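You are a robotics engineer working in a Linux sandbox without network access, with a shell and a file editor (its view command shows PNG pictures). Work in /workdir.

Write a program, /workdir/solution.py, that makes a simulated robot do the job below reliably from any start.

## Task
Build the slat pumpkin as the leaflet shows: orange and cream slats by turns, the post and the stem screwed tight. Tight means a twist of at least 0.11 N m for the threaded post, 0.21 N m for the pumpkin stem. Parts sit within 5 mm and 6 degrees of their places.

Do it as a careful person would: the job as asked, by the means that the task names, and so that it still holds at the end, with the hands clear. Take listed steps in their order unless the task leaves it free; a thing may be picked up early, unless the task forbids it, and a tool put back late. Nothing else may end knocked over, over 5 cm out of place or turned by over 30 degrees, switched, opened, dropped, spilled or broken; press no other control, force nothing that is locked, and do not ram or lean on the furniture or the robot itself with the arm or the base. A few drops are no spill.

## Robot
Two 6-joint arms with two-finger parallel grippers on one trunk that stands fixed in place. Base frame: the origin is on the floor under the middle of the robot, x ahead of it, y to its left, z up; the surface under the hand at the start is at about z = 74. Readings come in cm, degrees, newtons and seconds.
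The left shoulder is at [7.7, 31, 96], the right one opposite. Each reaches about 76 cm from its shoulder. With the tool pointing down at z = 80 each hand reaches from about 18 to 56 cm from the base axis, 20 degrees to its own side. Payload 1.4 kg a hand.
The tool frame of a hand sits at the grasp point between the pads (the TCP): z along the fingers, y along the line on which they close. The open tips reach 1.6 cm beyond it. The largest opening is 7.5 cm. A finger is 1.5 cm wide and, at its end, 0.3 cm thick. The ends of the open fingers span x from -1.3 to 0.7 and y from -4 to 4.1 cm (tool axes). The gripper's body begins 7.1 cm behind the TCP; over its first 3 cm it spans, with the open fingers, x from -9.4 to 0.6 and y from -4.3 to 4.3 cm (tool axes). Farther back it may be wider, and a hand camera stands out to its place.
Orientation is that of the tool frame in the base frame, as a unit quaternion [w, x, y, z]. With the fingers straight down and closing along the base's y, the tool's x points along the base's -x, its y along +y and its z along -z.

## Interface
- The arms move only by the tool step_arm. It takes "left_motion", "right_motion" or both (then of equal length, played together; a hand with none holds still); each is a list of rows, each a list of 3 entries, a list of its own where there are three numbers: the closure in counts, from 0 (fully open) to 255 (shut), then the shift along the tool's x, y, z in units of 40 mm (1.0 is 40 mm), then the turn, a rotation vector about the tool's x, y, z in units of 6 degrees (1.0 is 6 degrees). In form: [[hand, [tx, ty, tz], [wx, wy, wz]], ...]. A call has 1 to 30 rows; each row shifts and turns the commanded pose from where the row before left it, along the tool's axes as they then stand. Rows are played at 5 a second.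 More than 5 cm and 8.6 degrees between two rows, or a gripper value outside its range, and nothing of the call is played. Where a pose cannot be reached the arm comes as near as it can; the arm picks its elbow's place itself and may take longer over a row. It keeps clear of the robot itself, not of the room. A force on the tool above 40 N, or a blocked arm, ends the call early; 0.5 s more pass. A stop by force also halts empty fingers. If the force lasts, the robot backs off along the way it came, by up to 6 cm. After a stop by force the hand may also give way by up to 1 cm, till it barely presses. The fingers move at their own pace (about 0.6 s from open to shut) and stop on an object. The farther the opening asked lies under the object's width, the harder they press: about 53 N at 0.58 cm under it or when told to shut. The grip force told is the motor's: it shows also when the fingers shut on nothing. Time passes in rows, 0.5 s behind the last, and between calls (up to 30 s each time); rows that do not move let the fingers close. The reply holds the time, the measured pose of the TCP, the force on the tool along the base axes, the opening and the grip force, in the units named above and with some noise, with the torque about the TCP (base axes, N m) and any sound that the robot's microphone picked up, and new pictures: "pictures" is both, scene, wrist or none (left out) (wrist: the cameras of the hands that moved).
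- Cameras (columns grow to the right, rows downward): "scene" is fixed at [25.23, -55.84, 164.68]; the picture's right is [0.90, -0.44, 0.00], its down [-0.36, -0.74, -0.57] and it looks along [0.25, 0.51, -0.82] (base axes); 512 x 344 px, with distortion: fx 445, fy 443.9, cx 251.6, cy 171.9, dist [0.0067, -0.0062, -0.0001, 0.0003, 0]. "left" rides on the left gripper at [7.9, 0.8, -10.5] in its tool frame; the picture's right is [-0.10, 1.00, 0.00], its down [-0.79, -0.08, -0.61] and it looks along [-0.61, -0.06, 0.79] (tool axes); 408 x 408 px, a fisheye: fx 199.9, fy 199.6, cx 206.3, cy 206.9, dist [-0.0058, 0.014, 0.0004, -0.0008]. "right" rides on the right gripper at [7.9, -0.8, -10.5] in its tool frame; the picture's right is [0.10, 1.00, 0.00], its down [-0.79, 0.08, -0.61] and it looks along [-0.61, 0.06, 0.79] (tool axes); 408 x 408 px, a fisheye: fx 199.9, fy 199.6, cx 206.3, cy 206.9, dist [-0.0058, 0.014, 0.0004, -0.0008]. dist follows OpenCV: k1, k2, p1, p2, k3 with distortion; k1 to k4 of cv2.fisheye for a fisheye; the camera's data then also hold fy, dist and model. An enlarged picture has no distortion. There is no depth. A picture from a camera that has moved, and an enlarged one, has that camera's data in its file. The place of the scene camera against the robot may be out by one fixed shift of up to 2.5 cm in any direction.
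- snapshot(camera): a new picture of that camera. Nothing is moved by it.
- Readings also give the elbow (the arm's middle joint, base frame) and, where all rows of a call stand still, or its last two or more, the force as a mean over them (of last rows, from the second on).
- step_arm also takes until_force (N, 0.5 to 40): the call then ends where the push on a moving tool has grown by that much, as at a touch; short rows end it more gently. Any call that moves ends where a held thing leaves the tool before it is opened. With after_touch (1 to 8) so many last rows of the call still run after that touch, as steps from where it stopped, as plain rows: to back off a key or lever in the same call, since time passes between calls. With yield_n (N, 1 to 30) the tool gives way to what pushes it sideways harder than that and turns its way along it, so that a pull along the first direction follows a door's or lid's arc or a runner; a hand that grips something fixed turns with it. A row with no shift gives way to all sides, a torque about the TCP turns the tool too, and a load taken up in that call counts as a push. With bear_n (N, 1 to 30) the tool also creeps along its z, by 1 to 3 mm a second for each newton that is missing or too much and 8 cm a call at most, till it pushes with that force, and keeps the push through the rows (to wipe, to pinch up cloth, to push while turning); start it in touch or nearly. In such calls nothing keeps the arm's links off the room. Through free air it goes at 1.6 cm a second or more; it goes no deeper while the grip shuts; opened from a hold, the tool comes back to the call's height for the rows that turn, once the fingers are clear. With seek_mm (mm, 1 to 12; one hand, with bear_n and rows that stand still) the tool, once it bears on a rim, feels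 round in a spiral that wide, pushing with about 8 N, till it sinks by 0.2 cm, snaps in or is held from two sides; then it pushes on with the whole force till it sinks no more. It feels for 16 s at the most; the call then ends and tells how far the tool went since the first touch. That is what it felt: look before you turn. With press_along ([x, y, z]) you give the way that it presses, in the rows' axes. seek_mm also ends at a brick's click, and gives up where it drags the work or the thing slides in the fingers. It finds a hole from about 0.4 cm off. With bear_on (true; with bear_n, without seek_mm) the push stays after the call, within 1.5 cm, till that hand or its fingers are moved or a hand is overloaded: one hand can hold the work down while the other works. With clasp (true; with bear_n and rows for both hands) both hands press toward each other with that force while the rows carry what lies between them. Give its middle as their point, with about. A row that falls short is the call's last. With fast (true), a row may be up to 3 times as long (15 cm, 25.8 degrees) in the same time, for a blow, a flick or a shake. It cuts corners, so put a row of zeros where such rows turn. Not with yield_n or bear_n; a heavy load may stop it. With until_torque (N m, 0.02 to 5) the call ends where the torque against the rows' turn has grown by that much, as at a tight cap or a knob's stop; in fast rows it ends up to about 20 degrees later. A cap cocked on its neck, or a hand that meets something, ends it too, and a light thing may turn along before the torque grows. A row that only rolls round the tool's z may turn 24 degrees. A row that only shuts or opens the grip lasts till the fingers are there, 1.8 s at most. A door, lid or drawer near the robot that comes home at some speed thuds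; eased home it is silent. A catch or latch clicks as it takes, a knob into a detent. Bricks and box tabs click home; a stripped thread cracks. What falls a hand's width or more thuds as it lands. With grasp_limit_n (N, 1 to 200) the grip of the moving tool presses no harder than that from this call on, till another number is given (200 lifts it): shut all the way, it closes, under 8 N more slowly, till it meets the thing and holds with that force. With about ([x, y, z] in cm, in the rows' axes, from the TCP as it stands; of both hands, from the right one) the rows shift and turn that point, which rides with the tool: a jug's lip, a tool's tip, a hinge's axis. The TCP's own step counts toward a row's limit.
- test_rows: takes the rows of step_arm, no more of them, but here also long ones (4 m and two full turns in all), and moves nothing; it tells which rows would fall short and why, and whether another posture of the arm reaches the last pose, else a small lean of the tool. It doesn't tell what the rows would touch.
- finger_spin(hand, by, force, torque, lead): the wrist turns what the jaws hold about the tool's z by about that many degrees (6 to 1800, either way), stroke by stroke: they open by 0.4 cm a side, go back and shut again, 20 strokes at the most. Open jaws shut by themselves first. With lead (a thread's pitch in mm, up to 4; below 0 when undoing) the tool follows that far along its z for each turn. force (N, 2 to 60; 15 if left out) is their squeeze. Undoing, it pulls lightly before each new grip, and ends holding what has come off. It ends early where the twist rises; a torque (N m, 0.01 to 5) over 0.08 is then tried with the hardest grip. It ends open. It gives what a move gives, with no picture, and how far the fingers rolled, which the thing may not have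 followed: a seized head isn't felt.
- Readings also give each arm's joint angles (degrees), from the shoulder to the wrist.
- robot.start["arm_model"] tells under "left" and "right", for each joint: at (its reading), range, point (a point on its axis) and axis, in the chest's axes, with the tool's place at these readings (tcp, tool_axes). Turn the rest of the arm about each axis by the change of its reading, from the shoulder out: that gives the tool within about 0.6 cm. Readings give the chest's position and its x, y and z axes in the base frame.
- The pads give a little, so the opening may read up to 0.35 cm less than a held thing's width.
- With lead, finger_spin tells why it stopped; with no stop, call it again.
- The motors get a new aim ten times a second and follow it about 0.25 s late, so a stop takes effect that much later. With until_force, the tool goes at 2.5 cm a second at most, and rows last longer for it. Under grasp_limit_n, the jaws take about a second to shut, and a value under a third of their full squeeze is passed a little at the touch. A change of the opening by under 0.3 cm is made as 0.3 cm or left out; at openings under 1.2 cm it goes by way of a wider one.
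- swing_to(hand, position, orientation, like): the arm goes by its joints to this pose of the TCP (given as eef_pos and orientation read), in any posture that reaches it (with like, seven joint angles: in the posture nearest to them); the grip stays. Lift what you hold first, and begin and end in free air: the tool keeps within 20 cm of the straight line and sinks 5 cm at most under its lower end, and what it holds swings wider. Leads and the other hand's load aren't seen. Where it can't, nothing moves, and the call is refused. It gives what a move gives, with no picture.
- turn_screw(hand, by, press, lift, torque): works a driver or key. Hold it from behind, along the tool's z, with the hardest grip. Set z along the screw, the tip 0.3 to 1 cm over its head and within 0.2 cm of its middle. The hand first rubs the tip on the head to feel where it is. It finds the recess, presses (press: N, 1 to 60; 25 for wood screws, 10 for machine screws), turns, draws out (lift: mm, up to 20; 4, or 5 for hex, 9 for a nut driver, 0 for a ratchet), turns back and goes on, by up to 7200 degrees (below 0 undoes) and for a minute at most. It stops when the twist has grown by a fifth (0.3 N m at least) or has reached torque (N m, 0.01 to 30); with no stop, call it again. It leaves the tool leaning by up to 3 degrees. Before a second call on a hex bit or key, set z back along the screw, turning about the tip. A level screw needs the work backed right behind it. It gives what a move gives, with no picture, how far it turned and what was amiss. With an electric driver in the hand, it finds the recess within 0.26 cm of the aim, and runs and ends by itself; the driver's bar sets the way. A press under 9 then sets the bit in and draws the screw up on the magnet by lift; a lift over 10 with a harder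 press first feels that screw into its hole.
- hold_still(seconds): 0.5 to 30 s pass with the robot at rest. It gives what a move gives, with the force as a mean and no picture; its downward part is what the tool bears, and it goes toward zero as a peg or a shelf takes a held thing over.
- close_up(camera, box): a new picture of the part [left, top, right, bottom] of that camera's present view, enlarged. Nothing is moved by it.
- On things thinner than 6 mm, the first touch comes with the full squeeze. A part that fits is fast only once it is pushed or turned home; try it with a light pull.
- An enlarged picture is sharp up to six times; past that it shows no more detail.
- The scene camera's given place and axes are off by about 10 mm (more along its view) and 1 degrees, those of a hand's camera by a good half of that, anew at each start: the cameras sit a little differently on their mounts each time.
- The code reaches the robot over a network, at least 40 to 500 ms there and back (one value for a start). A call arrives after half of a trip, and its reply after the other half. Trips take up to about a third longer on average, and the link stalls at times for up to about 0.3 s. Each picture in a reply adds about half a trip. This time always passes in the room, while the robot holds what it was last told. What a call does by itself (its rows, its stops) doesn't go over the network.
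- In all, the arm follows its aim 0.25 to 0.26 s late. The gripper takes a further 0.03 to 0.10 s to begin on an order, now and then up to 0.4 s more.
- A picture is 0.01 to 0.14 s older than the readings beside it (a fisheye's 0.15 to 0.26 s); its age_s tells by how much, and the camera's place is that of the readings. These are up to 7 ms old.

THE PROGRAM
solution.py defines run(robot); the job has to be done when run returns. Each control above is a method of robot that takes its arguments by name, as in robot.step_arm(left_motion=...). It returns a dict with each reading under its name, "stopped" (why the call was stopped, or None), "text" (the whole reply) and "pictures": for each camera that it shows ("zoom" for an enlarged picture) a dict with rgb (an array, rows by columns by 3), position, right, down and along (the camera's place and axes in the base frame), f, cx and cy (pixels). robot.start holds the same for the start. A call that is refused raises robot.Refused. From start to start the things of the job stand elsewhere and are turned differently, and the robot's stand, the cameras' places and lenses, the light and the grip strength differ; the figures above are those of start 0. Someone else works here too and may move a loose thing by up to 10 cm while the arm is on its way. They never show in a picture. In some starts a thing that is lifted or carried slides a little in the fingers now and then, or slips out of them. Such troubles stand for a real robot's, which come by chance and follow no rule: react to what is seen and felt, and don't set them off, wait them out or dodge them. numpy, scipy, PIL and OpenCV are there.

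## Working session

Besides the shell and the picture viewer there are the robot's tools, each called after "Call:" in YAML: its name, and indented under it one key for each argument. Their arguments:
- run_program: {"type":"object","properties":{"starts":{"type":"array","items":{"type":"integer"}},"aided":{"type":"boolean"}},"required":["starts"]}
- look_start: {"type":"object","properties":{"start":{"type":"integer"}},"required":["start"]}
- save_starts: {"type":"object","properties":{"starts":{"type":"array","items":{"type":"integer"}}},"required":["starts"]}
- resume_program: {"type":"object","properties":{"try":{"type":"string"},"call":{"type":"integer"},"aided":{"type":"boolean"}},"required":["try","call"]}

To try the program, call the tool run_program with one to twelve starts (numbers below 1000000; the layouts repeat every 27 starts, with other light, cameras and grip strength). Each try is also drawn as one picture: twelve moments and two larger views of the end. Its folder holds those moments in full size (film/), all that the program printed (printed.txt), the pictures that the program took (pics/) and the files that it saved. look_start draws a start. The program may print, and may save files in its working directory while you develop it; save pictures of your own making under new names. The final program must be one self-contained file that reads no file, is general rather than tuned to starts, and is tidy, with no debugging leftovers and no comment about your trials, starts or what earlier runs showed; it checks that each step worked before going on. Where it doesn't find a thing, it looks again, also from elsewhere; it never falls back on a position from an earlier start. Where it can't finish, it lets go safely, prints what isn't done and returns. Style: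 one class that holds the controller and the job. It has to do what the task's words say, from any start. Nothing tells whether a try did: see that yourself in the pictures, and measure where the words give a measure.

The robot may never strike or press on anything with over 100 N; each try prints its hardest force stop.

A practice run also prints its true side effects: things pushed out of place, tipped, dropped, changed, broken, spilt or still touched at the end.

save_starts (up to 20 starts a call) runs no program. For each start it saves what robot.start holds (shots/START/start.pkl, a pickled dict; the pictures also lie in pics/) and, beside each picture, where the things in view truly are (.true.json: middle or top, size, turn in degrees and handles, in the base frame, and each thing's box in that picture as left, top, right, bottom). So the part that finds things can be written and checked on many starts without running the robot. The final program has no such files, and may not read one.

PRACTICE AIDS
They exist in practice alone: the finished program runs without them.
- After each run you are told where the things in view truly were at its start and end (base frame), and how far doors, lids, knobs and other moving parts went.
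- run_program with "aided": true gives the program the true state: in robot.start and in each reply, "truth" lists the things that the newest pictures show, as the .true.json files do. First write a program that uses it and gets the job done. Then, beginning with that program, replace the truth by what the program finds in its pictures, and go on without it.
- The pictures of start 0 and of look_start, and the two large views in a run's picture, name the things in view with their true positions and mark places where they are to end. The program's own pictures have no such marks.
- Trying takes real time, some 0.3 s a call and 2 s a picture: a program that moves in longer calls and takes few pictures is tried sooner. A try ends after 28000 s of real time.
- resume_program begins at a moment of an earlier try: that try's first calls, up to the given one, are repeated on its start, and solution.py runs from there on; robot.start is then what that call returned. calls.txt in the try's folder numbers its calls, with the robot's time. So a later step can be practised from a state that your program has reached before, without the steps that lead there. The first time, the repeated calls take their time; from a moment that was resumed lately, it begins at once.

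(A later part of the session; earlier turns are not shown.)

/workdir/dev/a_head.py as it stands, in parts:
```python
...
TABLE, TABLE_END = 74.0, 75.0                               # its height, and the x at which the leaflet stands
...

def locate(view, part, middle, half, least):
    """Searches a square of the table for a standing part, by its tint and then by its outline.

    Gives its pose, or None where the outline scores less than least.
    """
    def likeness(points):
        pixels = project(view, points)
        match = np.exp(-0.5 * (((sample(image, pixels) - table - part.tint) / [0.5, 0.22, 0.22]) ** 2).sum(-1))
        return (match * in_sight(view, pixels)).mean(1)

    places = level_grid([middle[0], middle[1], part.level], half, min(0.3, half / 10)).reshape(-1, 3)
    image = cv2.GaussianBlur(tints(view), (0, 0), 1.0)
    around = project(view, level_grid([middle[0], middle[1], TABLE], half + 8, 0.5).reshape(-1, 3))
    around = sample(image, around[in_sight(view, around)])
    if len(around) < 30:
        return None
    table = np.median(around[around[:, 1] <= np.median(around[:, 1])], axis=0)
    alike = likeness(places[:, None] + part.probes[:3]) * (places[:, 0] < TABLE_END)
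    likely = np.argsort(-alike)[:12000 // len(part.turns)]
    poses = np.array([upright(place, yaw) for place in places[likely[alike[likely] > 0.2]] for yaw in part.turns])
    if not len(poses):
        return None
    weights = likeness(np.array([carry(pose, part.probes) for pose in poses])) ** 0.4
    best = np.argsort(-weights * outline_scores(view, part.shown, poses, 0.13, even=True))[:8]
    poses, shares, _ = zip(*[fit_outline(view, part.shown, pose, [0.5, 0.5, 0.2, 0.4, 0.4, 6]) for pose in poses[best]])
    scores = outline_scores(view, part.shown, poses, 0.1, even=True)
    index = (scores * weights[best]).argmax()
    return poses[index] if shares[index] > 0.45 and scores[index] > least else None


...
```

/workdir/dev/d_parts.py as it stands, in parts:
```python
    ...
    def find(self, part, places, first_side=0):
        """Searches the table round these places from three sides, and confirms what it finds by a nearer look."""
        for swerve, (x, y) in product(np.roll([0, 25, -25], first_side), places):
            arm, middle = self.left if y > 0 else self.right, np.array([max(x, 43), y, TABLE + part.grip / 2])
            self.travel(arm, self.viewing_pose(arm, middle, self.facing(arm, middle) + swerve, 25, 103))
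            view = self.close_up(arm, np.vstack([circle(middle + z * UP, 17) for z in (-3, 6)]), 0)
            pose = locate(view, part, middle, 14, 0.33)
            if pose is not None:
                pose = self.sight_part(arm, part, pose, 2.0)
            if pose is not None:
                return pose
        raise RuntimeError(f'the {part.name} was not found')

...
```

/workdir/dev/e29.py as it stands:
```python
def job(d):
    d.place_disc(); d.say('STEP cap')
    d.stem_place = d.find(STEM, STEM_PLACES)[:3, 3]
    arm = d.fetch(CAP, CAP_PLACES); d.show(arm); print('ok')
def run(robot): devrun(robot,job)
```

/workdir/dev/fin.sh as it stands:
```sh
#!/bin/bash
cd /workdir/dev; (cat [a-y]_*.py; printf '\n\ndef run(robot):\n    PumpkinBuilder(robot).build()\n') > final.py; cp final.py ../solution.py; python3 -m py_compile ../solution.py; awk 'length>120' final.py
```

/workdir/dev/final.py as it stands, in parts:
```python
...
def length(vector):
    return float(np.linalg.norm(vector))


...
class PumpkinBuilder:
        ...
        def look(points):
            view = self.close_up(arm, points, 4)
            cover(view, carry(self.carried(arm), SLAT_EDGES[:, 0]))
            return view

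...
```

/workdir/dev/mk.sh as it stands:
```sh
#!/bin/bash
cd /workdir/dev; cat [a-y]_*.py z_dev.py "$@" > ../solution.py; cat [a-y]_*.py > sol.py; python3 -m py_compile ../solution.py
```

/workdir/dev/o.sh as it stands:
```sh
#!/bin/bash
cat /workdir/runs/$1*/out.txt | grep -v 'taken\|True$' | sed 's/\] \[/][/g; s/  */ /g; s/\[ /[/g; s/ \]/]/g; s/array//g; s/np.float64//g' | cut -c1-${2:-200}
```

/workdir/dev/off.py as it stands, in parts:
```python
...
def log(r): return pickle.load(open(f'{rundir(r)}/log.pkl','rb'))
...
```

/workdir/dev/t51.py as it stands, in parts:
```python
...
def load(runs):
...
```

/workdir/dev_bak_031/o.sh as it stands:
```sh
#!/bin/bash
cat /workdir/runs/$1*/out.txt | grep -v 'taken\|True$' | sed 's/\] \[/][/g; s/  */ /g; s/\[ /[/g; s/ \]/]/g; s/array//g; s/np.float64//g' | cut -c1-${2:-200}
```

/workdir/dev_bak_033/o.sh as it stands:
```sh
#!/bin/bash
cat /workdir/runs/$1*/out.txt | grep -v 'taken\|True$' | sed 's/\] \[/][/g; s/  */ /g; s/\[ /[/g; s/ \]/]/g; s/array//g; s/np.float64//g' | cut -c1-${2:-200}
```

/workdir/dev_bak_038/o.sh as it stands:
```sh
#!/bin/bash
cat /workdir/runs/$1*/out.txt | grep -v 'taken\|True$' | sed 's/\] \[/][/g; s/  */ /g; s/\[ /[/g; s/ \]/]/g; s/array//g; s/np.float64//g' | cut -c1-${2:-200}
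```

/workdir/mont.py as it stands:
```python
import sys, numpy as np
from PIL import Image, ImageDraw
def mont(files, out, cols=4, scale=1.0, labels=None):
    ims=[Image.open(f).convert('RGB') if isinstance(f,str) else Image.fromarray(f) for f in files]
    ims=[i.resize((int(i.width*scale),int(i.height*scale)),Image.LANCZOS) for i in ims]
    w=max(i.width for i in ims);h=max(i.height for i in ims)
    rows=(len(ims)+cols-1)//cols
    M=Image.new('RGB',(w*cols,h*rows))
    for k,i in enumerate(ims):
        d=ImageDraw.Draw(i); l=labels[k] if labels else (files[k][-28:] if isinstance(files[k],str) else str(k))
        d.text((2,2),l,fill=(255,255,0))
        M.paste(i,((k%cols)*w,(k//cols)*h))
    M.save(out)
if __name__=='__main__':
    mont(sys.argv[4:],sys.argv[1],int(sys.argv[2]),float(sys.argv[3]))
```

```bash
cd /workdir/runs/051_start5408/pics; python3 - <<'E'
import json,glob,sys
sys.path.insert(0,'/workdir')
import numpy as np
from PIL import Image
from mont import mont
fs=sorted(f for f in glob.glob('*_zoom.png'))
fs=[f for f in fs if 769<=int(f[:3])<=830]
mont([np.array(Image.open(f).convert('RGB')) for f in fs],'/workdir/m1.png',5,0.75,[f[:3] for f in fs])
E
sed -n '745,766p' ../calls.txt | tr '\n' ';'; grep -n hold_still ../../051_start5425/calls.txt
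```

```text
745 1192.6 s close_up;746 1195.1 s step_arm;747 1195.2 s close_up;748 1196.5 s close_up;749 1201.8 s step_arm;750 1204.6 s step_arm;751 1204.8 s close_up;752 1207.7 s step_arm;753 1209.0 s step_arm;754 1211.1 s hold_still;755 1212.9 s step_arm;756 1215.0 s hold_still;757 1216.5 s step_arm;758 1217.5 s step_arm;759 1219.1 s step_arm;760 1219.2 s close_up;761 1223.3 s step_arm;762 1227.9 s step_arm;763 1229.1 s step_arm;764 1229.2 s close_up;765 1232.5 s step_arm;766 1232.6 s close_up;26:26 48.2 s hold_still
```

View /workdir/m1.png

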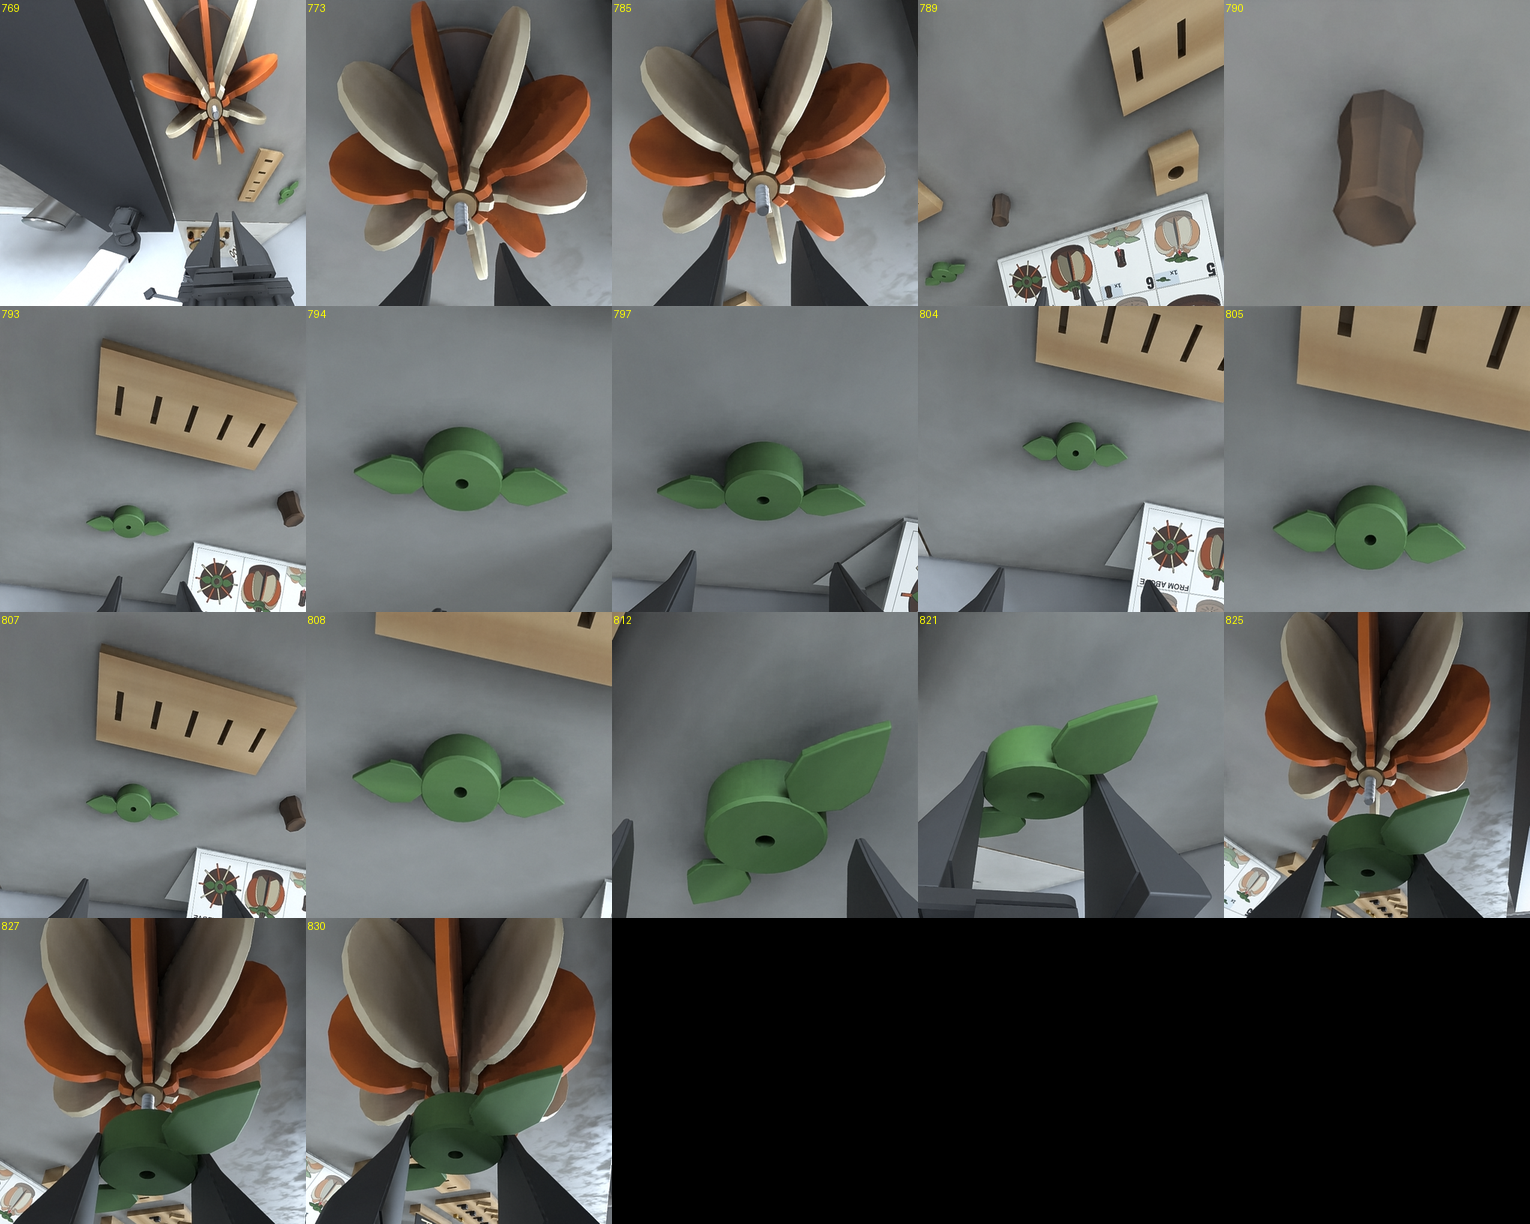

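```bash
cd /workdir/dev; python3 - <<'E'
from off import *
for r,a,b in (('050_start116',698,712),):
    for e in log(r):
        if a<=e['n']<=b and 'right_force' in e['reply']:
            A=e['arms']['right']; print(e['n'],A['hand'][:3,3],e['reply']['right_force'],e['reply']['right_moment'],A['motors'].round(0),(A['motors']-A['aim']).round(1))
# the largest force readings in all logged runs of 045-047, by step
for d in sorted(glob.glob('/workdir/runs/04[5-7]_*')):
    L=pickle.load(open(d+'/log.pkl','rb')); best=(0,)
    for e in L:
        for n in ('left','right'):
            if n+'_motion' in e['kw']:
                f=length(e['reply'][n+'_force'])
                if f>best[0] and e['arms'][n]['hand'][0,3]>45: best=(round(f),e['n'],n,e['arms'][n]['hand'][:3,3].round(0),np.round(e['reply'][n+'_force']),e['arms'][n]['motors'][2].round())
    if best[0]>24: print(d[14:],*best)
import json
for n in (812,821): j=json.load(open(f'/workdir/runs/051_start5408/pics/{n}_zoom.json')); print(j['position'],j['along'],j['right'])
E
```

```text
698 [ 48.16 -23.85  98.84] [-6.6, -4.2, -3.2] [0.04, -0.06, 0.04] [ 14.  24.  72.  70. 116.  72.] [ 9.5  7.6 -1.7 11.  25.9 72.9]
699 [ 60.75 -21.75  81.34] [-11.4, -4.1, -0.7] [0.02, -0.07, -0.01] [ 13.  62.  46.  56. 116.  71.] [ -1.6  37.8 -24.9 -14.2  -1.   -1.7]
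701 [ 62.94 -24.15  81.91] [-13.9, -2.9, -0.5] [-0.03, -0.12, -0.08] [ 10.  67.  37.  59. 116.  67.] [-2.6  3.5 -8.2  1.3  0.3 -3.1]
702 [ 62.16 -24.28  77.74] [14.3, 2.7, -0.2] [-0.02, 0.12, 0.0] [ 10.  70.  40.  55. 115.  67.] [ 0.2  2.2  3.2 -4.8  0.4  0.3]
703 [ 62.61 -24.5   77.46] [-2.7, -0.6, -1.4] [0.02, -0.02, 0.02] [ 10.  68.  45.  50. 116.  67.] [ 0.3 -3.   4.4 -4.6  1.8 -0.2]
704 [ 62.84 -24.04  77.75] [-10.9, -3.6, 0.1] [-0.05, -0.14, 0.0] [ 10.  68.  43.  51. 115.  67.] [ 0.6  1.5 -2.5  1.7 -2.2 -0.7]
705 [ 62.24 -24.53  75.98] [3.2, 0.9, 0.6] [0.05, 0.07, -0.01] [ 10.  70.  45.  50. 116.  68.] [-0.7  0.4  2.4 -2.   1.8  0.9]
706 [ 62.32 -24.63  76.06] [-5.0, -0.6, 0.8] [0.04, -0.03, 0.03] [  9.  70.  45.  50. 116.  68.] [ 0.  -0.1 -0.4  0.2 -0.2 -0.1]
707 [ 62.32 -24.63  76.06] [-4.8, -0.7, 0.8] [0.01, 0.0, 0.01] [  9.  70.  45.  50. 116.  68.] [ 0.  -0.1 -0.4  0.2 -0.2 -0.1]
708 [ 62.04 -24.78  78.92] [3.0, -0.2, -1.9] [-0.05, -0.04, -0.03] [ 10.  68.  41.  56. 116.  67.] [ 0.2 -1.8 -4.   6.2 -0.4 -0.3]
710 [ 62.24 -24.58  76.07] [12.3, 2.5, -0.4] [-0.04, 0.09, 0.01] [ 10.  70.  44.  50. 116.  67.] [-0.1  3.3  3.8 -6.   0.2  0.1]
711 [ 62.42 -24.79  76.35] [-8.2, -1.7, 0.6] [0.03, -0.07, 0.03] [  9.  69.  44.  50. 116.  67.] [-0.5 -0.  -0.2 -0.3  0.8  0.3]
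712 [ 62.5  -24.78  76.45] [-1.8, -0.5, 0.8] [0.02, 0.03, -0.03] [  9.  69.  44.  50. 116.  67.] [-0.2 -0.4  0.  -0.3  0.1 -0.1]
[53.38, -12.2, 88.29] [0.5423, -0.7093, -0.4503] [0.8119, 0.5804, 0.0635]
[55.3, -14.65, 87.67] [0.5436, -0.7185, -0.4339] [0.813, 0.5791, 0.0597]
```

```bash
cd /workdir/dev; python3 - <<'E'
def sub(f,a,b):
    s=open(f).read(); assert s.count(a)==1,(f,a,s.count(a)); open(f,'w').write(s.replace(a,b))
sub('a_head.py','''def locate(view, part, middle, half, least):
    """Searches a square of the table for a standing part, by its tint and then by its outline.
''','''def locate(view, part, middle, half, least, farthest=np.inf):
    """Searches a square of the table, up to the farthest x, for a standing part: by its tint, then by its outline.
''')
sub('a_head.py',"(places[:, 0] < TABLE_END)","(places[:, 0] < farthest)")
sub('d_parts.py','''        """Searches the table round these places from three sides, and confirms what it finds by a nearer look."""
        for swerve, (x, y) in product(np.roll([0, 25, -25], first_side), places):
''','''        """Searches the table round these places from three sides, and confirms what it finds by a nearer look.

        The first round stops short of the leaflet, whose pictures are like the parts.
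        """
        rounds = zip(np.roll([0, 25, -25], first_side), (TABLE_END, np.inf, np.inf))
        for (swerve, farthest), (x, y) in product(rounds, places):
''')
sub('d_parts.py',"pose = locate(view, part, middle, 14, 0.33)","pose = locate(view, part, middle, 14, 0.33, farthest)")
E
./mk.sh e29.py; awk 'length>120' [a-f]_*.py
```

```text
(no output)
```

Call:
run_program:
  starts: [5406]

```text
start 5406: the program ran to its end; ended at 202 s after 104 calls; force stops 0; side effects: pk crown is still touched; picture: runs/052_start5406/film.png
truly, at the start (base frame, cm): slotted disc middle [43.0, 1.2, 75.8], turned -70.0 degrees; orange pumpkin slat middle [50.5, 28.7, 81.7], turned 0.0 degrees; cream pumpkin slat middle [50.5, 24.6, 81.7], turned 0.0 degrees; orange pumpkin slat middle [50.5, -26.4, 81.7], turned 0.0 degrees; cream pumpkin slat middle [50.5, 16.4, 81.7], turned 0.0 degrees; orange pumpkin slat middle [50.5, 20.5, 81.7], turned 0.0 degrees; cream pumpkin slat middle [50.5, -22.3, 81.7], turned 0.0 degrees; orange pumpkin slat middle [50.5, 12.3, 81.7], turned 0.0 degrees; cream pumpkin slat middle [50.5, -38.7, 81.7], turned 0.0 degrees; orange pumpkin slat middle [50.5, -34.6, 81.7], turned 0.0 degrees; cream pumpkin slat middle [50.5, -30.5, 81.7], turned 0.0 degrees; leaf cap middle [72.0, -34.8, 75.1], turned 134.0 degrees; threaded post middle [62.5, 15.0, 82.2], turned -90.0 degrees; pumpkin stem middle [64.7, -4.6, 76.4], turned 166.0 degrees; bow tie joiner middle [45.5, 41.9, 75.6], turned -90.0 degrees; bow tie joiner middle [45.5, 48.3, 75.6], turned -90.0 degrees
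truly, at the end (base frame, cm): slotted disc middle [29.9, 0.1, 75.8], turned -71.0 degrees; orange pumpkin slat middle [50.5, 28.7, 81.7], turned 0.0 degrees; cream pumpkin slat middle [50.5, 24.6, 81.7], turned 0.0 degrees; orange pumpkin slat middle [50.5, -25.7, 81.7], turned 0.0 degrees; cream pumpkin slat middle [50.5, 16.4, 81.7], turned 0.0 degrees; orange pumpkin slat middle [50.5, 20.5, 81.7], turned 0.0 degrees; cream pumpkin slat middle [50.5, -22.3, 81.7], turned 0.0 degrees; orange pumpkin slat middle [50.5, 12.3, 81.7], turned 0.0 degrees; cream pumpkin slat middle [50.5, -38.7, 81.7], turned 0.0 degrees; orange pumpkin slat middle [50.5, -34.7, 81.8], turned -3.0 degrees; cream pumpkin slat middle [54.8, -30.3, 75.9], turned -79.0 degrees; leaf cap middle [68.5, -30.3, 77.4], turned -178.0 degrees; threaded post middle [62.5, 15.0, 82.2], turned -90.0 degrees; pumpkin stem middle [64.7, -4.6, 76.4], turned 166.0 degrees; leaflet middle [79.3, -3.5, 87.3], turned -91.0 degrees; bow tie joiner middle [45.5, 41.9, 75.6], turned -90.0 degrees
ok
```

```bash
cd /workdir/dev; ./o.sh 052_start5406 150 | sed -n '/STEP cap/,$p'
```

```text
[61 110] STEP cap
[66 121] part stem (([64.71, -4.26, 73.86]), ([0.07, -0.2 , 7.87]))
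[70 128] part cap (([71.9 , -35.48, 73.71]), ([0.15, 0.35, 133.31]))
[70 128] PULL [71.9 -35.48 73.71] 133 right -4.8 38.0 [-1.3 5.2 0.] 19.3 0.0
[73 137] part cap (([71.93, -35.44, 73.45]), ([0.27, 0.4 , 133.12]))
[75 143] settle [-0.16 -0.25 0.03][-0.16 -0.25 0.03] pitch 38
[81 153] part cap (([71.93, -34.41, 73.76]), ([-0.15, 0.41, 4.22]))
[81 153] PULL [71.93 -34.41 73.76] 4 right -3.8 46.0 [2.6 -2.8 0.] -47.8 0.0
[84 163] part cap (([72.05, -34.24, 73.74]), ([-0.09, 0.19, 4.17]))
[87 172] settle [0.5 0.05 0.31][0.13 -0.1 0.14] pitch 46
[93 182] part cap (([68.81, -30.73, 73.72]), ([-0.13, 0.37, 1.14]))
[96 190] part cap (([68.77, -30.56, 73.73]), ([-0.17, 0.11, 1.12]))
[100 197] settle [0.26 0.09 0.28][-0.12 -0.14 -0.35] pitch 36
[104 202] SLIDE cap -0.4 ahead 0.5 False
[104 202] GRIP cap right -1 36 5.28 [-0.56 0. -0.03]
[104 202] right p [68.02 -30.77 77.94] q-aim [-0.2 1.74 0.88 -0.97 0.58 0.41] F [-2.3, -0.4, -2.0] M [0.01, -0.16, -0.02] w 5.28 52.8
```

```bash
cd /workdir/dev; ./fin.sh; diff ../dev_bak_050/final.py ../solution.py; mkdir -p ../dev_bak_053; cp [a-z]_*.py final.py ../dev_bak_053/
```

```text
532,533c532,533
< def locate(view, part, middle, half, least):
<     """Searches a square of the table for a standing part, by its tint and then by its outline.
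---
> def locate(view, part, middle, half, least, farthest=np.inf):
>     """Searches a square of the table, up to the farthest x, for a standing part: by its tint, then by its outline.
549c549
<     alike = likeness(places[:, None] + part.probes[:3]) * (places[:, 0] < TABLE_END)
---
>     alike = likeness(places[:, None] + part.probes[:3]) * (places[:, 0] < farthest)
1230,1231c1230,1235
<         """Searches the table round these places from three sides, and confirms what it finds by a nearer look."""
<         for swerve, (x, y) in product(np.roll([0, 25, -25], first_side), places):
---
>         """Searches the table round these places from three sides, and confirms what it finds by a nearer look.
> 
>         The first round stops short of the leaflet, whose pictures are like the parts.
>         """
>         rounds = zip(np.roll([0, 25, -25], first_side), (TABLE_END, np.inf, np.inf))
>         for (swerve, farthest), (x, y) in product(rounds, places):
1235c1239
<             pose = locate(view, part, middle, 14, 0.33)
---
>             pose = locate(view, part, middle, 14, 0.33, farthest)
```

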